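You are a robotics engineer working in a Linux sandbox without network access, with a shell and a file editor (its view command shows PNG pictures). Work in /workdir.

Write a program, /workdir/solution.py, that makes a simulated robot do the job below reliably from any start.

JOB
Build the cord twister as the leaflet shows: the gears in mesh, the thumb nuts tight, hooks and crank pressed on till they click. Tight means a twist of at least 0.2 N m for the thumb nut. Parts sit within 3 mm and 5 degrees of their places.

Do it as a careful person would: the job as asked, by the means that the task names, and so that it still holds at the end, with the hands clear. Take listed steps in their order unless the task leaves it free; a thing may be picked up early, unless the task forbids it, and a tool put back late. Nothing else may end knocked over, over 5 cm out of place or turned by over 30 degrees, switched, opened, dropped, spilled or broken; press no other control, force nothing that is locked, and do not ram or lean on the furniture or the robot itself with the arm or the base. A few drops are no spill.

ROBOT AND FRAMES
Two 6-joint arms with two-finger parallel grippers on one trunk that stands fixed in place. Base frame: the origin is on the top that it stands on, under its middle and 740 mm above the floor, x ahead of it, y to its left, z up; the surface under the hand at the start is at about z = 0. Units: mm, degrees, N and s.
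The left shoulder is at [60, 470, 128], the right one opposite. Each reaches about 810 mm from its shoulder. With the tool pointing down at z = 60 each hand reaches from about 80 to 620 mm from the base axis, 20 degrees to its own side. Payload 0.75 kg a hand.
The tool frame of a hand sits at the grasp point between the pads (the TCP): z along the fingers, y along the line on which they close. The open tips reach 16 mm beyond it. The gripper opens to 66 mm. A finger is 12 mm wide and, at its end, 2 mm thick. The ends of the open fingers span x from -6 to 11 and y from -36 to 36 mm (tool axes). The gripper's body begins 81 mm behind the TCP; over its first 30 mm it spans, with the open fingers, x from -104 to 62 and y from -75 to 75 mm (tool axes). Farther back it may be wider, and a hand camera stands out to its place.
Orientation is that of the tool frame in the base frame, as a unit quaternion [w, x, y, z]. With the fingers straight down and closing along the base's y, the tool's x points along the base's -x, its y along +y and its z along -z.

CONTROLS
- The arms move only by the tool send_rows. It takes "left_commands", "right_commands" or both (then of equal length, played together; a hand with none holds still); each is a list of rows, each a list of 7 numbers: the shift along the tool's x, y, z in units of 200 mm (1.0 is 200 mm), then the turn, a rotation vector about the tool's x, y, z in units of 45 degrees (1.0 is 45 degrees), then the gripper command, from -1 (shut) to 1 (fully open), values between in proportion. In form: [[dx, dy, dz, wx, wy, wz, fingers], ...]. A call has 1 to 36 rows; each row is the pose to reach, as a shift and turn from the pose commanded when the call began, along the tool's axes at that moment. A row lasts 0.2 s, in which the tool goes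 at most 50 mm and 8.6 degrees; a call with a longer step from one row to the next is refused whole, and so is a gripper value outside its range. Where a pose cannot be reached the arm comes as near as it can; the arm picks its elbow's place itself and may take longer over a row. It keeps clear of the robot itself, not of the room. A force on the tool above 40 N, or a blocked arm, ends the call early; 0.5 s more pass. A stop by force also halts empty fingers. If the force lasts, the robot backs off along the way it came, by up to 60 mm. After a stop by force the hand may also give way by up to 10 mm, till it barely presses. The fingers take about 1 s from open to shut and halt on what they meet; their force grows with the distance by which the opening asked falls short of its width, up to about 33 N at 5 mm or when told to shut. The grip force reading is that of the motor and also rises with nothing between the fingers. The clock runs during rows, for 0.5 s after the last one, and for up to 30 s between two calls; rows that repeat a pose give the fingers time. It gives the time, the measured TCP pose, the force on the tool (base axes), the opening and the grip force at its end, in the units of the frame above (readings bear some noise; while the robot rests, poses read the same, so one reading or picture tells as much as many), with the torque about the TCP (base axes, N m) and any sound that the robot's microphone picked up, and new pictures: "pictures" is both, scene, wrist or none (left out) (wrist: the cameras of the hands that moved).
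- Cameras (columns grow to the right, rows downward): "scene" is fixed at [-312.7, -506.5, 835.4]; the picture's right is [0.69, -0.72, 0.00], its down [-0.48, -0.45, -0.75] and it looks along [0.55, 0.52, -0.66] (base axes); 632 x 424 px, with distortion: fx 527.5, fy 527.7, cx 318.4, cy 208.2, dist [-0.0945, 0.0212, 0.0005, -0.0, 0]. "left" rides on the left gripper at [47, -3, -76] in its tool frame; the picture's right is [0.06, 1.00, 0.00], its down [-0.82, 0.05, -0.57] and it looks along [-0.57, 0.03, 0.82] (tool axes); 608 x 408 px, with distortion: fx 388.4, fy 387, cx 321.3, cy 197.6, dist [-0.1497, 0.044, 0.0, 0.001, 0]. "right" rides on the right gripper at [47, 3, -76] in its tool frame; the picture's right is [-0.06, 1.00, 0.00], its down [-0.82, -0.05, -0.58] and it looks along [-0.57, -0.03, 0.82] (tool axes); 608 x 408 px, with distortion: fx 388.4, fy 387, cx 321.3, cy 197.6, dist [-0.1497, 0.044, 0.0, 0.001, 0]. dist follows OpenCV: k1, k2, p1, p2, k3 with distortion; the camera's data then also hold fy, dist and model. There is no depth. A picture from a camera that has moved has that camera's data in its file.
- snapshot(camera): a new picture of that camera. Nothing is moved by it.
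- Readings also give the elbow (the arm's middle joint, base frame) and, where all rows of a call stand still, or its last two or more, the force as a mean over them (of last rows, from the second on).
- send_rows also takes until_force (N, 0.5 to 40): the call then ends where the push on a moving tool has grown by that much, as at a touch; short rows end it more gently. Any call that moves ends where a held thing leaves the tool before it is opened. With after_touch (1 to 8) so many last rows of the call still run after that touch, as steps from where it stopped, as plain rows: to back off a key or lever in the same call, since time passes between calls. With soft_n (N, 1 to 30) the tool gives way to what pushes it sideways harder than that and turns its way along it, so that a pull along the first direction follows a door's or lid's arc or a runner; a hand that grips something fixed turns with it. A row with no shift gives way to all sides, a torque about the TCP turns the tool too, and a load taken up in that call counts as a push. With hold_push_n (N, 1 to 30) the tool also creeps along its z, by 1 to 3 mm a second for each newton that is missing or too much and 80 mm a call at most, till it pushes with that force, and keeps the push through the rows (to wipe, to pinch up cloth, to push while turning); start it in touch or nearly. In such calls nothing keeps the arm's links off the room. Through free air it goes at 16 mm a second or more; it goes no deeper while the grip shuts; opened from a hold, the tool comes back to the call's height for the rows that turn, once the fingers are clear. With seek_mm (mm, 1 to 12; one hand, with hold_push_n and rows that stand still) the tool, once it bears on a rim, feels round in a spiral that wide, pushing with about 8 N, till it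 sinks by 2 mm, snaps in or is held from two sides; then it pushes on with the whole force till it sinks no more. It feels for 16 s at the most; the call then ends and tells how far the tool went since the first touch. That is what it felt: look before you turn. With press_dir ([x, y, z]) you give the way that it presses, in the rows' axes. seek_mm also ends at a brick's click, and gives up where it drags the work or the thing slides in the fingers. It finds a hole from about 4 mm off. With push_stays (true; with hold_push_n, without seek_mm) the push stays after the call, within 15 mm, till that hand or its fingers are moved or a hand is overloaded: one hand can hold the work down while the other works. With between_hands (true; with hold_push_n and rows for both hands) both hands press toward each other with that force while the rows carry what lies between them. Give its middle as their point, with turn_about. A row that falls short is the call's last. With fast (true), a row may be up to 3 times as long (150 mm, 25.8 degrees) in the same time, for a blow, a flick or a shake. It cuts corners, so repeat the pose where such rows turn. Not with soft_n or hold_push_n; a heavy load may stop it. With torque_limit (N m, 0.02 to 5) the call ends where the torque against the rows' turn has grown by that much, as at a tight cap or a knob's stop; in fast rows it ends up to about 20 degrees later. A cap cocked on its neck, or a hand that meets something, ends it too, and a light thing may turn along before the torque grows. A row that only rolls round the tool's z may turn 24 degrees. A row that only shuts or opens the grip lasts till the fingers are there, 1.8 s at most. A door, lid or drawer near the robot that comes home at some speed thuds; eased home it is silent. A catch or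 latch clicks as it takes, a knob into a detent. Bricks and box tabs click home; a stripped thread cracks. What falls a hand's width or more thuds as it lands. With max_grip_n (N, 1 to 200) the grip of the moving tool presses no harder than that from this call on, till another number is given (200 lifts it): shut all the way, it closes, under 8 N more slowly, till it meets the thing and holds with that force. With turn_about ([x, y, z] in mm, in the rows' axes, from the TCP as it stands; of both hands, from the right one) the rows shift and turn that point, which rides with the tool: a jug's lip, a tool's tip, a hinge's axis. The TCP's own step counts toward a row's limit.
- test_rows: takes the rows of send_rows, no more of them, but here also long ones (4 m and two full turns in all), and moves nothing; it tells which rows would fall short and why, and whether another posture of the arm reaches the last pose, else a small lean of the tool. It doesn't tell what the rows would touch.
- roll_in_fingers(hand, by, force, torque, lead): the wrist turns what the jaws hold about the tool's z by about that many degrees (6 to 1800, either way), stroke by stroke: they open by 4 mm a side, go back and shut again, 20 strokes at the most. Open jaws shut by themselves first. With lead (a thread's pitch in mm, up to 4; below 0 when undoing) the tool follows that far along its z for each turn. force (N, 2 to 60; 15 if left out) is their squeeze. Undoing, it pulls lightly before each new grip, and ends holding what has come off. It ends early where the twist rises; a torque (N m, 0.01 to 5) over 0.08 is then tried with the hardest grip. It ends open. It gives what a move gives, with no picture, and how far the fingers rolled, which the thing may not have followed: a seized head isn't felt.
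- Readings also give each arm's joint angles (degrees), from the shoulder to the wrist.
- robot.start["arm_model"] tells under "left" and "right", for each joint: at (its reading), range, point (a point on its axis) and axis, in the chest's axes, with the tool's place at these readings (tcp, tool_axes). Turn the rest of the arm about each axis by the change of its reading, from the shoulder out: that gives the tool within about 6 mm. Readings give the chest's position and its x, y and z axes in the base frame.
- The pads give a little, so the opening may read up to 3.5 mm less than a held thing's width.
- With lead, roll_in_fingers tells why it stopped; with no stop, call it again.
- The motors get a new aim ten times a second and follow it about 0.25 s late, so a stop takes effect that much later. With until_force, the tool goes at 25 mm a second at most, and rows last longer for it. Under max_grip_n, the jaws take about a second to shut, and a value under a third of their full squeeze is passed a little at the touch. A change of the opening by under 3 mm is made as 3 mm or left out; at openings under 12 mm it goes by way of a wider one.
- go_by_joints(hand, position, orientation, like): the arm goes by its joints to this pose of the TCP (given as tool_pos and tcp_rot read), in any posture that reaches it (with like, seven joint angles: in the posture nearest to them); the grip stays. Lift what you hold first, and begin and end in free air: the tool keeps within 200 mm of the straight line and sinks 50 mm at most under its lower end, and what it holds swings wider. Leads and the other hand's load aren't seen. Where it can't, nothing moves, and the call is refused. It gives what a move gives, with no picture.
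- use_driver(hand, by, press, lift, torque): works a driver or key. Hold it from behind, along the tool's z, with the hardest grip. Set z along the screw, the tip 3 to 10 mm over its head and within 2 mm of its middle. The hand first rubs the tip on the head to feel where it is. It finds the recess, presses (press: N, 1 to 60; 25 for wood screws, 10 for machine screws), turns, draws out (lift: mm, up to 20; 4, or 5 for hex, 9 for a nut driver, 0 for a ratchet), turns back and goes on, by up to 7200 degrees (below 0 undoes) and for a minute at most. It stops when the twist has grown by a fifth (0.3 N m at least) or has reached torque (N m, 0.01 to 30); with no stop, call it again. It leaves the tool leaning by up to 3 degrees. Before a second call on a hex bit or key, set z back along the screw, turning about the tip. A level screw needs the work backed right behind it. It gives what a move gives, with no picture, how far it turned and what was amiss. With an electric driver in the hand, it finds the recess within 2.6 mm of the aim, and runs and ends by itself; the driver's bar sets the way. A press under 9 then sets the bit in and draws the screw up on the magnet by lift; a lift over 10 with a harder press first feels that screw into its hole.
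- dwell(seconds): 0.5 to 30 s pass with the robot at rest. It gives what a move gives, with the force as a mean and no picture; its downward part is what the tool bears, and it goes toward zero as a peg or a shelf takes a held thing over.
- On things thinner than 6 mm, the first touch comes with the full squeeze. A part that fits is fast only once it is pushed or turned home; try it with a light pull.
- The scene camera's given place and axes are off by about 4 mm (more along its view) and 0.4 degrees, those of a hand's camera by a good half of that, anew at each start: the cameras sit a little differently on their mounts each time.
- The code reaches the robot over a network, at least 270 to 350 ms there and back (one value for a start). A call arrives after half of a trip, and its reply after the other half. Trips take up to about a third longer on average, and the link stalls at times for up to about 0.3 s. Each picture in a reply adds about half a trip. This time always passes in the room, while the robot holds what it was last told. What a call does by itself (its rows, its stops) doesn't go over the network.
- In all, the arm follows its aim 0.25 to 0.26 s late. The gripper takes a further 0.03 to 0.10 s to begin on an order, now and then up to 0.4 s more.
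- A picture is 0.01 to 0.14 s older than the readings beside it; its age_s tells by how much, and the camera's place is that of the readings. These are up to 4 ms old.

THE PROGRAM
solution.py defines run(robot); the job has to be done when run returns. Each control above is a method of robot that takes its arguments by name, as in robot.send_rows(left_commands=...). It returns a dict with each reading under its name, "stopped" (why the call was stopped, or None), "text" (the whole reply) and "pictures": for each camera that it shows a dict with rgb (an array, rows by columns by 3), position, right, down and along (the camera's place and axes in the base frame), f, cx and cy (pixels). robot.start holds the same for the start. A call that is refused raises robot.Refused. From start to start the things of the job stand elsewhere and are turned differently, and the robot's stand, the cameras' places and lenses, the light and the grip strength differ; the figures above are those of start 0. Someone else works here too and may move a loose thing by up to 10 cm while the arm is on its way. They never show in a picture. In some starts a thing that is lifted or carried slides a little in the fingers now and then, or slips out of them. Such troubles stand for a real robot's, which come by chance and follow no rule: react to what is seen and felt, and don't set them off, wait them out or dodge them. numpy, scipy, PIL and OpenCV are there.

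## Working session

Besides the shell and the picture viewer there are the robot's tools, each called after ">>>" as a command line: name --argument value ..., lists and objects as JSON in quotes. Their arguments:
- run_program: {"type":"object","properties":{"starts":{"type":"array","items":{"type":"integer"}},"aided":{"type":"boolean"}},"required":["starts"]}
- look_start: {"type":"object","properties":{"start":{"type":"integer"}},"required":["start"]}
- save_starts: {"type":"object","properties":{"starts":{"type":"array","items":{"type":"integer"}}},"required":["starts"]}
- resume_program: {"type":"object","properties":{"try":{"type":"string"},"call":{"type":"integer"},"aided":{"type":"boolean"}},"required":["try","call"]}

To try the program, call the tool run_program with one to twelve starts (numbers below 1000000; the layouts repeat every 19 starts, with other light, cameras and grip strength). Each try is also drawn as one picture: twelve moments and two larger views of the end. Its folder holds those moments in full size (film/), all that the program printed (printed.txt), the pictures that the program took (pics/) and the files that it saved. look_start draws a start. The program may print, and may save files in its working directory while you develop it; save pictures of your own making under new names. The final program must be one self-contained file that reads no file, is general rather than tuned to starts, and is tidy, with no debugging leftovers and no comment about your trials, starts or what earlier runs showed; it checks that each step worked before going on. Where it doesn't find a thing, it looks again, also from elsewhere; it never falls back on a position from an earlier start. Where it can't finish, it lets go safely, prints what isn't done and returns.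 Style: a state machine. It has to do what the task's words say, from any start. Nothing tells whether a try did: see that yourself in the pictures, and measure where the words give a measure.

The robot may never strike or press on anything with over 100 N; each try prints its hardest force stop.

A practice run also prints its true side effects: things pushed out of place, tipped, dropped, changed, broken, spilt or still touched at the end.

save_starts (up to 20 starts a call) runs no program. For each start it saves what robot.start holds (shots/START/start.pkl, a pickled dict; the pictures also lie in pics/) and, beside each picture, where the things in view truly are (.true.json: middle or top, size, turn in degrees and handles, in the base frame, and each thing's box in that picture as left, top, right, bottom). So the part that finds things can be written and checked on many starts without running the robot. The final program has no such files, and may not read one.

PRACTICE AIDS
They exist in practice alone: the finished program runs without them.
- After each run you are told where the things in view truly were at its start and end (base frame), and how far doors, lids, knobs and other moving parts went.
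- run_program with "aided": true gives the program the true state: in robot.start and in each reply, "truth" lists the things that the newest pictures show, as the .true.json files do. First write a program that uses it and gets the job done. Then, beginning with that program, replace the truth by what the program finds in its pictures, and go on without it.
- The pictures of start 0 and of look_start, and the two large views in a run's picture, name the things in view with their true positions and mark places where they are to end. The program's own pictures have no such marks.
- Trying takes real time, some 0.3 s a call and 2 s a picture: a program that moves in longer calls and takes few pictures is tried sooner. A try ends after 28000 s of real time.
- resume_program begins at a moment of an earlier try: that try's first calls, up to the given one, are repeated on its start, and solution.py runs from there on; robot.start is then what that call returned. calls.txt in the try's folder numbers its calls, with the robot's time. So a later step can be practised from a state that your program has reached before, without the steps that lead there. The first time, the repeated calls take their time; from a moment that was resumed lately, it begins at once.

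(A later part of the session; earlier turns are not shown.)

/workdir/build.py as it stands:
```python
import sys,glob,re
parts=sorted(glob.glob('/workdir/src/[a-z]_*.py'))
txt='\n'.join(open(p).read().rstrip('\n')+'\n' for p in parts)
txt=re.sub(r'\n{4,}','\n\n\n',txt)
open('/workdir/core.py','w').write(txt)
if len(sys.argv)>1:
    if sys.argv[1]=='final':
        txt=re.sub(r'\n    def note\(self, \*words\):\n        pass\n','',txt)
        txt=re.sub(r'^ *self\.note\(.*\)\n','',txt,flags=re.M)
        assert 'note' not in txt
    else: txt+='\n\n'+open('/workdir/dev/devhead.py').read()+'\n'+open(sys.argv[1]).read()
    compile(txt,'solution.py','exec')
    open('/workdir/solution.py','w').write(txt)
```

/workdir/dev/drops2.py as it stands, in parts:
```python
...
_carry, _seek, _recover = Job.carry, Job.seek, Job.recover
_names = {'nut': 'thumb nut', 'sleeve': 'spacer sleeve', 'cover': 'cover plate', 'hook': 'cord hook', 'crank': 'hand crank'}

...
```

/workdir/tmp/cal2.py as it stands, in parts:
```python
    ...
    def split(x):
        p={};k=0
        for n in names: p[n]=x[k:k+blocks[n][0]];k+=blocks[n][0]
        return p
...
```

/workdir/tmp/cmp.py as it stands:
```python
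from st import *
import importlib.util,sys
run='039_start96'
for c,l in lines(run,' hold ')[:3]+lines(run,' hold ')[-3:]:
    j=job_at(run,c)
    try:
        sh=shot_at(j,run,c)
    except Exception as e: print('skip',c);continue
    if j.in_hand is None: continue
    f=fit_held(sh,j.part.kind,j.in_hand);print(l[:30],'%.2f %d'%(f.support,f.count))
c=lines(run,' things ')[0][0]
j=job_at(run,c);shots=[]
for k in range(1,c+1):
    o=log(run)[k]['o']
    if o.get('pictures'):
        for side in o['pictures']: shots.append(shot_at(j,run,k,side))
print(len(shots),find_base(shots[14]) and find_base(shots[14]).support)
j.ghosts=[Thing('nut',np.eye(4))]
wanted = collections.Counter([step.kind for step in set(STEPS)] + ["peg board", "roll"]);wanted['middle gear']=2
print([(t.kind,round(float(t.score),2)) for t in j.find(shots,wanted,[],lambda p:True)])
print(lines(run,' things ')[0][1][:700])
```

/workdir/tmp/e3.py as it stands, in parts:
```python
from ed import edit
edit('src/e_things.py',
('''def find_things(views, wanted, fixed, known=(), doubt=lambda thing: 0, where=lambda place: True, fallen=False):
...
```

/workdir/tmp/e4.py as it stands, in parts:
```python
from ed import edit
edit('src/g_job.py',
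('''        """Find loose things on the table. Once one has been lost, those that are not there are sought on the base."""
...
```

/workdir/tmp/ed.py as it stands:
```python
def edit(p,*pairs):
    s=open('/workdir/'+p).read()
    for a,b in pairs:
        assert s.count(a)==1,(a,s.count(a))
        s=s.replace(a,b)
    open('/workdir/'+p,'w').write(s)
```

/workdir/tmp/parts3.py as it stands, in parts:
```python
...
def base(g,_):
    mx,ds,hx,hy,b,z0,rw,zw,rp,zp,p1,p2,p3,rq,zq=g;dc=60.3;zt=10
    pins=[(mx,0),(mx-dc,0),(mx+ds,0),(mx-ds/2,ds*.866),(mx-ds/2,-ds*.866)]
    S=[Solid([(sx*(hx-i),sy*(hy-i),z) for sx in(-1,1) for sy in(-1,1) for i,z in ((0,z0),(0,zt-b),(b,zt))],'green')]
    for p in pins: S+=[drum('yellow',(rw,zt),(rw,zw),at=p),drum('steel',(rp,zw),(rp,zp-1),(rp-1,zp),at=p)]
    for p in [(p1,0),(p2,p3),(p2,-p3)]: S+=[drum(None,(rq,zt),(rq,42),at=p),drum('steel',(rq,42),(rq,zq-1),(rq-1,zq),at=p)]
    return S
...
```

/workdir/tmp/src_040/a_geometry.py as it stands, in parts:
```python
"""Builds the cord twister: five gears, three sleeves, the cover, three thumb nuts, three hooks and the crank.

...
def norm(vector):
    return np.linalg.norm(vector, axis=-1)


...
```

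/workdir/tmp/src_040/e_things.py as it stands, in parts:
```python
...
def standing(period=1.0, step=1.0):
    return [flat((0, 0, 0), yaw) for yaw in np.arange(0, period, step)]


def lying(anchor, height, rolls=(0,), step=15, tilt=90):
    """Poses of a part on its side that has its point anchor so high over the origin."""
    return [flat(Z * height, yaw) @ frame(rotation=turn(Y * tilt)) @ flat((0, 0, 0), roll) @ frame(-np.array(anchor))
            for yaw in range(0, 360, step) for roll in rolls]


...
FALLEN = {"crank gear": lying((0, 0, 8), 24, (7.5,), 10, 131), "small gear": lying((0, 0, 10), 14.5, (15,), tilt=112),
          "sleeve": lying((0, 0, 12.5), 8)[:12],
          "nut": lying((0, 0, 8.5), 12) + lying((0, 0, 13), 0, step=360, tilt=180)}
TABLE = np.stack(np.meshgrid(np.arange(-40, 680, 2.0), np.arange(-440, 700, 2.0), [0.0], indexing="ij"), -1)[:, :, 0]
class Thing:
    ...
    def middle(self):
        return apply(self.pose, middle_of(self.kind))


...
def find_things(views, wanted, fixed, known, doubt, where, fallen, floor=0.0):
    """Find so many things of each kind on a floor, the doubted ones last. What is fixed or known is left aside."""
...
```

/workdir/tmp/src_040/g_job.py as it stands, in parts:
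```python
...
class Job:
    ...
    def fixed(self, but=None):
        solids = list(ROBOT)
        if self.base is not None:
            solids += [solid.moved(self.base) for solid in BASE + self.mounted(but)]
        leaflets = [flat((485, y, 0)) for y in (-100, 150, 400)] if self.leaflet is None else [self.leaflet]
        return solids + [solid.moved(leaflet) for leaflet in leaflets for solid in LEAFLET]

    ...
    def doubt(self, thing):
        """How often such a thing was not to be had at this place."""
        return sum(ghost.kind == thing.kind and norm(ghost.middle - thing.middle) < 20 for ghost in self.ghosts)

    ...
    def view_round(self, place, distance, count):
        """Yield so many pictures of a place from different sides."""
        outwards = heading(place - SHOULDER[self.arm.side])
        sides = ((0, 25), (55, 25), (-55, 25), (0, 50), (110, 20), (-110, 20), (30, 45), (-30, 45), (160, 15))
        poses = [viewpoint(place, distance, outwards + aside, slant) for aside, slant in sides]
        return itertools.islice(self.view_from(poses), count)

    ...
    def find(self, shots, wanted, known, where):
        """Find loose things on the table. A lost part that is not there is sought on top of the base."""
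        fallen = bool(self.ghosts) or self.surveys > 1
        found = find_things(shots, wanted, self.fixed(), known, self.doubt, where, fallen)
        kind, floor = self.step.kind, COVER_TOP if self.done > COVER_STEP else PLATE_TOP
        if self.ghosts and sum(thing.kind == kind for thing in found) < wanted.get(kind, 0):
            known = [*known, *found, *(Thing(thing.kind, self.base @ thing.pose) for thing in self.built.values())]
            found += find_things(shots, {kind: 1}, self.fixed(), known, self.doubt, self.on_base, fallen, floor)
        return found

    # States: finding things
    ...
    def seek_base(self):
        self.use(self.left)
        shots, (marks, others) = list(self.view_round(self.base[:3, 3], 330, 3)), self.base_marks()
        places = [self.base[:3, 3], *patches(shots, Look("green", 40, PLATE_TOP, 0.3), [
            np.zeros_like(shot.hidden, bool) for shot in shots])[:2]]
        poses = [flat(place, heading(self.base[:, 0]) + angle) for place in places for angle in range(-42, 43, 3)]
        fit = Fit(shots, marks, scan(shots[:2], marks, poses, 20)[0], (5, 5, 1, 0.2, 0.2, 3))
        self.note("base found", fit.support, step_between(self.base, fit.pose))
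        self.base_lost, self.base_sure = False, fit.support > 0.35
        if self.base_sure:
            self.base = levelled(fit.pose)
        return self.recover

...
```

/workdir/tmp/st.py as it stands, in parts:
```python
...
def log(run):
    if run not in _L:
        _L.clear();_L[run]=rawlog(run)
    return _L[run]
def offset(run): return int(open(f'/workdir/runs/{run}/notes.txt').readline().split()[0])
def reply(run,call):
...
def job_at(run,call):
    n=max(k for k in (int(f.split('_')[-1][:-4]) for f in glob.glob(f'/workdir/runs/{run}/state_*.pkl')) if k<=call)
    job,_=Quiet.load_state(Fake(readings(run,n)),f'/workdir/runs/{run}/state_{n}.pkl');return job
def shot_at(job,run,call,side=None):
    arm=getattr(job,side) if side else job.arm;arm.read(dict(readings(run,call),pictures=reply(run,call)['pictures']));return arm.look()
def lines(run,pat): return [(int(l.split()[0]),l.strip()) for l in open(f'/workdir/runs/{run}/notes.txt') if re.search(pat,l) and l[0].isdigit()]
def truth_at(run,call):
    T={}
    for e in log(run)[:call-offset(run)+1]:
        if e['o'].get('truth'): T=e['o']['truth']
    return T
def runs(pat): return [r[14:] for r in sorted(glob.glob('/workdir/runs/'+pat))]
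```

View /workdir/tmp/a.png

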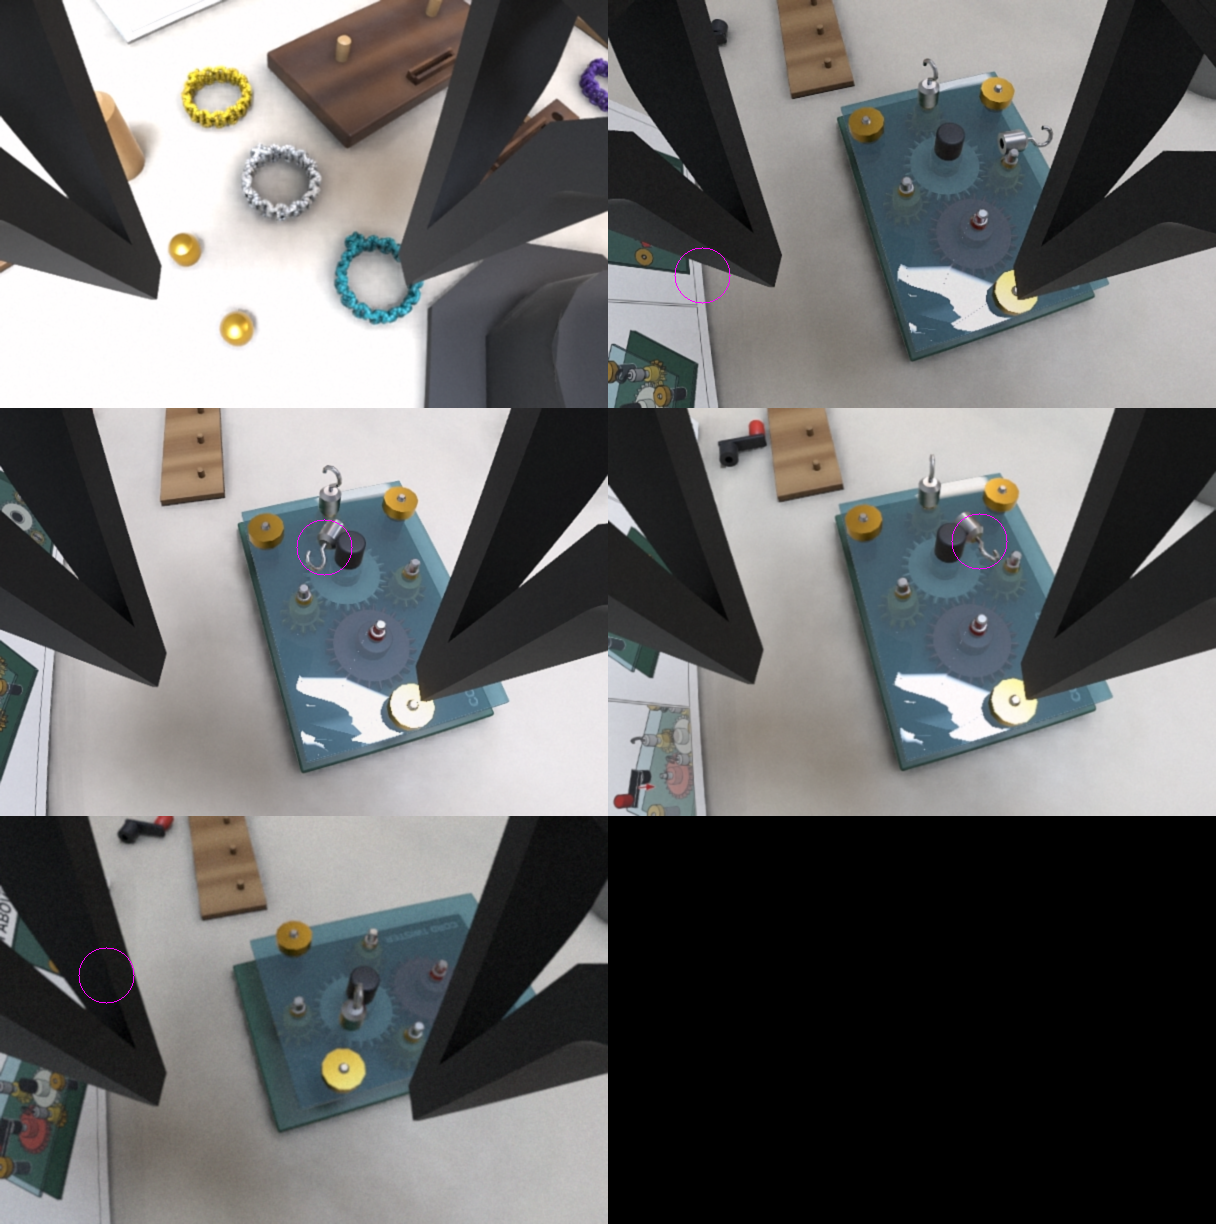

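```bash
cd /workdir && cat tmp/findtest.py; for r in 100 101 105; do grep -n -E "found|dropped" runs/039_start$r/notes.txt | tail -6 | cut -c1-170; done; export PYTHONPATH=$PYTHONPATH:.:tmp; python3 -c "
from st import *
print(truth_at('039_start101',666)[:1])"
```

```text
import sys;sys.path.insert(0,'/workdir/tmp')
from sv import *
from cmp import NAMES
import core
def test(run,kinds):
    arms,S,B,T,L=survey(run);t0=time.time()
    fixed=[x.moved(B) for x in BASE];Lf=find_leaflet(S,fixed);fixed+=ROBOT
    fixed+=[x.moved(l) for l in ([Lf] if Lf is not None else [flat((485,y,0)) for y in(-100,150,400)]) for x in LEAFLET]
    W=collections.Counter([s.kind for s in set(STEPS)]+['peg board','roll'])
    seen=[];ident=core.identify
    def spy(kind,views,*a,**k):
        t=ident(kind,views,*a,**k);t.views=views;t.raw=t.score;seen.append(t);return t
    core.identify=spy;F=find_things(S,W,fixed);core.identify=ident;ims=[]
    T=[t for t in T if NAMES.get(t['name']) in W]
    def dist(t): return min([norm((t.middle-x['centre'])[:2]) for x in T if NAMES[x['name']]==t.kind]+[999])
    line='%s %.0fs%s'%(run[4:],time.time()-t0,' NOLEAFLET' if Lf is None else '')
    for k in W:
        true=[t for t in F if t.kind==k and dist(t)<14];false=sorted([t for t in seen if t.kind==k and dist(t)>30],key=lambda t:-t.score)
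        miss=[x for x in T if NAMES[x['name']]==k and not any(norm((t.middle-x['centre'])[:2])<14 for t in true)]
        if k in kinds or miss: line+=' | %s %s false %s'%(k,['%.2f'%t.score for t in true],['%.2f %s'%(t.score,np.int32(t.middle[:2])) for t in false[:1]])
        for x in miss:
            near=[t for t in seen if t.kind==k and norm((t.middle-x['centre'])[:2])<30];line+=' MISS %s %s'%(np.int32(x['centre']),['%.2f/%.2f'%(t.score,t.raw) for t in near])
            for v in best_views(S,np.array(x['centre'])+ring(20,0),2): ims.append(overlay(v,SHAPES[k],near[0].pose if near else frame(np.array(x['centre'])-middle_of(k)),crop=90,scale=2,text='%s miss %s'%(run[9:],k)))
        for t in false[:1]:
            if t.score>LOOKS[k].far-0.03 and (k in kinds):
                for v in t.views[:2]: ims.append(overlay(v,SHAPES[k],t.pose,crop=90,scale=2,text='%s false %s %.2f'%(run[9:],k,t.score)))
    return line.replace("'",""),ims
def job(a): return test(*a)
if __name__=='__main__':
    import multiprocessing as mp
    runs=[r[5:] for a in sys.argv[2:] for r in sorted(glob.glob('runs/'+a))];A=[]
    for line,ims in mp.Pool(2).imap(job,[(r,sys.argv[1].split(',')) for r in runs]): print(line,flush=True);A+=ims
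    if A: sheet(A[:48],cols=8)
32:64  found [(array([315.22, 525.51,  20.72]), np.float64(0.9588728812582246))]
305:371  TROUBLE Trouble dropped on purpose 
322:388  found []
521:816  TROUBLE Trouble dropped on purpose 
541:836  found []
515:648  TROUBLE Trouble dropped on purpose 
535:666  found [(array([514.25, 106.74,   8.46]), np.float64(0.474396888971684))]
543:669  found [(array([521.29,  66.45,   3.63]), np.float64(0.4633940878204436))]
551:672  found [(array([519.32,  40.62,   7.  ]), np.float64(0.41545872668158307))]
583:700  TROUBLE Trouble dropped on purpose 
601:719  found [(array([296.35, 112.36,  49.58]), np.float64(0.864898048407735))]
298:343  TROUBLE Trouble dropped on purpose 
468:590  TROUBLE Trouble dropped on purpose 
503:619  found [(array([521.83,  -8.23,   7.96]), np.float64(0.40173070912333064))]
511:622  found [(array([520.32, -62.48,   8.18]), np.float64(0.4083745753638017))]
[{'name': 'twister base', 'centre': [318.0, 92.0, 29.0], 'size': [210.0, 140.0, 57.0], 'yaw': -87.0, 'tilt': 0, 'foot_top_z': [0.0, 58.0]}]
```

```bash
cd /workdir && export PYTHONPATH=$PYTHONPATH:.:tmp && sed -n '/    def find(self/,/return found/p' src/g_job.py && cat > tmp/seektest.py <<'EOF'
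"""replay the seeks of dev runs offline: seektest.py <globs> k n"""
from st import *
import sys
kk,nn=int(sys.argv[2]),int(sys.argv[3])
NAME={'hook':'cord hook','nut':'thumb nut','sleeve':'spacer sleeve','crank':'hand crank'}
for run in [r for p in sys.argv[1].split(',') for r in runs(p)][kk::nn]:
    if not os.path.exists(f'runs/{run}/notes.txt') or offset(run): continue
    S=lines(run,' SEEK ')
    for c,l in lines(run,' found '):
        if 'base found' in l: continue
        c0=max(k for k,_ in S if k<=c and k<c or k==c) if S else None
        c0=max([k for k,_ in S if k<c],default=None)
        if c0 is None: continue
        j=job_at(run,c0)
        if j.part is None: continue
        lost,place=j.part,j.part.middle*(1,1,0);j.things=[t for t in j.things if t is not lost];j.ghosts.append(lost)
        shots=[shot_at(j,run,k,side) for k in range(c0+1,c+1) for side in (log(run)[k]['o'].get('pictures') or ())]
        if not shots: continue
        t0=time.time();F=j.find(shots,{lost.kind:1},j.things,lambda o:norm(o-place)<170)
        T=[t for k in range(c0+1,c+1) for t in (log(run)[k]['o'].get('truth') or []) if t['name']==NAME.get(lost.kind,lost.kind)]
        old=re.findall(r'[-\d.]+',l.split('found')[1].replace('float64',''))
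        old=[x for x in old if x!='.']
        new=[(t.middle.round().astype(int).tolist(),round(float(t.score),2),'err %.0f'%min([norm(t.middle-x['centre']) for x in T]+[999])) for t in F]
        same=(not F and not old) or (F and old and norm(F[0].middle-np.array(old[:3],float))<6)
        print(run[4:],c,lost.kind,'same' if same else 'DIFF was %s'%[round(float(x),2) for x in old],new,'%.0fs'%(time.time()-t0),flush=True)
EOF
python3 - <<'EOF'
from ed import edit
edit('src/g_job.py',('''        """Find loose things on the table. A lost part that is not there is sought on top of the base."""
''','''        """Find loose things on the table. A lost part is also sought on top of the base."""
'''),
('''        if self.ghosts and sum(thing.kind == kind for thing in found) < wanted.get(kind, 0):
            known = [*known, *found, *(Thing(thing.kind, self.base @ thing.pose) for thing in self.built.values())]
            found += find_things(shots, {kind: 1}, self.fixed(), known, self.doubt, self.on_base, fallen, floor)
        return found
''','''        if any(ghost.kind == kind for ghost in self.ghosts):
            known = [*known, *found, *(Thing(thing.kind, self.base @ thing.pose) for thing in self.built.values())]
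            found += find_things(shots, {kind: 1}, self.fixed(), known, self.doubt, self.on_base, fallen, floor)
        found.sort(key=lambda thing: 0.15 * self.doubt(thing) - thing.score)
        surplus = [thing for thing in found if thing.kind == kind][wanted.get(kind, 0):]
        return [thing for thing in found if thing not in surplus]
'''))
edit('src/e_things.py',('''          "sleeve": lying((0, 0, 12.5), 8)[:12],
''','''          "sleeve": lying((0, 0, 12.5), 8)[:12], "hook": standing(),
'''))
EOF
python3 build.py; (python3 tmp/seektest.py '039*,038*' 0 2 > tmp/s0.txt 2>&1 &); python3 tmp/seektest.py '039*,038*' 1 2 > tmp/s1.txt 2>&1; sleep 25; cat tmp/s0.txt tmp/s1.txt | sed 's/start//' | tr -d "'" | cut -c1-130
```

```text
    def find(self, shots, wanted, known, where):
        """Find loose things on the table. A lost part that is not there is sought on top of the base."""
        fallen = bool(self.ghosts) or self.surveys > 1
        found = find_things(shots, wanted, self.fixed(), known, self.doubt, where, fallen)
        kind, floor = self.step.kind, COVER_TOP if self.done > COVER_STEP else PLATE_TOP
        if self.ghosts and sum(thing.kind == kind for thing in found) < wanted.get(kind, 0):
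            known = [*known, *found, *(Thing(thing.kind, self.base @ thing.pose) for thing in self.built.values())]
            found += find_things(shots, {kind: 1}, self.fixed(), known, self.doubt, self.on_base, fallen, floor)
        return found
100 64 crank gear same [([315, 526, 21], 0.96, err 3)] 1s
100 388 nut same [] 0s
100 836 hook DIFF was [] [([260, 233, 61], 0.68, err 3)] 7s
102 371 nut same [] 0s
102 715 hook same [] 2s
102 843 hook same [([263, 142, 49], 0.49, err 4)] 8s
107 264 nut same [([213, 332, 12], 0.84, err 4)] 1s
107 486 nut same [([340, 67, 47], 0.97, err 6)] 1s
107 703 hook same [([259, 119, 48], 0.64, err 5)] 7s
107 839 crank same [([281, 192, 50], 0.82, err 999)] 1s
118 120 small gear same [([66, 71, 21], 0.89, err 1)] 1s
118 351 nut same [] 0s
118 723 hook same [([302, 162, 49], 0.56, err 2)] 7s
118 760 hook same [] 6s
96 166 sleeve same [([334, 422, 14], 0.94, err 5)] 0s
96 329 nut same [([302, 198, 48], 0.92, err 4)] 0s
96 797 hook same [] 6s
96 840 hook same [([389, -324, 9], 0.58, err 404)] 6s
96 870 crank same [] 0s
98 687 hook same [([263, 100, 49], 0.63, err 3)] 6s
76 67 crank gear same [([127, 234, 21], 0.96, err 2)] 1s
76 646 hook same [([54, 89, 6], 0.71, err 3)] 2s
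76 704 hook same [([298, -57, 6], 0.41, err 3)] 3s
80 784 crank same [([435, -174, 16], 0.78, err 999)] 1s
80 787 crank same [([435, -174, 15], 0.79, err 999)] 1s
80 790 crank same [([435, -173, 15], 0.79, err 999)] 1s
80 832 crank same [([435, -174, 15], 0.78, err 999)] 1s
80 873 crank same [([435, -174, 14], 0.8, err 999)] 1s
84 635 hook same [([273, -12, 7], 0.64, err 3)] 5s
87 650 hook same [([212, 46, 8], 0.69, err 7)] 2s
87 752 hook same [([517, -214, 8], 0.66, err 7)] 5s
101 445 nut same [([301, 49, 48], 0.91, err 3)] 1s
101 666 hook DIFF was [514.25, 106.74, 8.46, 0.47] [([260, 77, 48], 0.7, err 2)] 9s
101 669 hook same [([521, 66, 4], 0.46, err 214)] 8s
101 672 hook same [([519, 41, 7], 0.42, err 207)] 6s
101 719 crank same [([296, 112, 50], 0.86, err 2)] 1s
105 619 hook DIFF was [521.83, -8.23, 7.96, 0.4] [([345, 92, 61], 0.55, err 7)] 7s
105 622 hook same [([520, -62, 8], 0.41, err 192)] 6s
110 58 middle gear same [([286, 331, 11], 0.63, err 8)] 1s
110 137 small gear same [] 1s
110 540 nut same [([239, 91, 52], 0.87, err 3)] 1s
110 801 hook same [([298, 110, 49], 0.42, err 4)] 5s
110 804 hook same [([298, 109, 48], 0.43, err 5)] 4s
110 807 hook same [([298, 109, 48], 0.4, err 5)] 5s
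121 47 middle gear same [([351, 474, 10], 0.69, err 5)] 0s
121 351 nut same [([323, 39, 47], 0.98, err 3)] 1s
121 701 hook same [([293, 67, 48], 0.61, err 3)] 7s
121 704 hook same [([293, 68, 49], 0.59, err 3)] 8s
97 264 nut same [([320, 203, 47], 0.97, err 2)] 1s
97 724 hook same [([256, 133, 50], 0.55, err 3)] 5s
99 146 sleeve same [([334, 453, 12], 0.94, err 2)] 0s
99 275 nut same [([297, 220, 48], 0.93, err 1)] 1s
99 706 hook same [([289, 198, 48], 0.62, err 1)] 6s
82 566 hook same [([460, 46, 7], 0.67, err 2)] 4s
82 570 hook same [([460, 46, 7], 0.66, err 2)] 3s
94 771 crank same [([259, 328, 8], 0.91, err 999)] 1s
```

```bash
cd /workdir && python3 build.py final && awk 'length>120' solution.py | wc -l && diff tmp/final_040.py solution.py
```

```text
0
834c834
<           "sleeve": lying((0, 0, 12.5), 8)[:12],
---
>           "sleeve": lying((0, 0, 12.5), 8)[:12], "hook": standing(),
1609c1609
<         """Find loose things on the table. A lost part that is not there is sought on top of the base."""
---
>         """Find loose things on the table. A lost part is also sought on top of the base."""
1613c1613
<         if self.ghosts and sum(thing.kind == kind for thing in found) < wanted.get(kind, 0):
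---
>         if any(ghost.kind == kind for ghost in self.ghosts):
1616c1616,1618
<         return found
---
>         found.sort(key=lambda thing: 0.15 * self.doubt(thing) - thing.score)
>         surplus = [thing for thing in found if thing.kind == kind][wanted.get(kind, 0):]
>         return [thing for thing in found if thing not in surplus]
```

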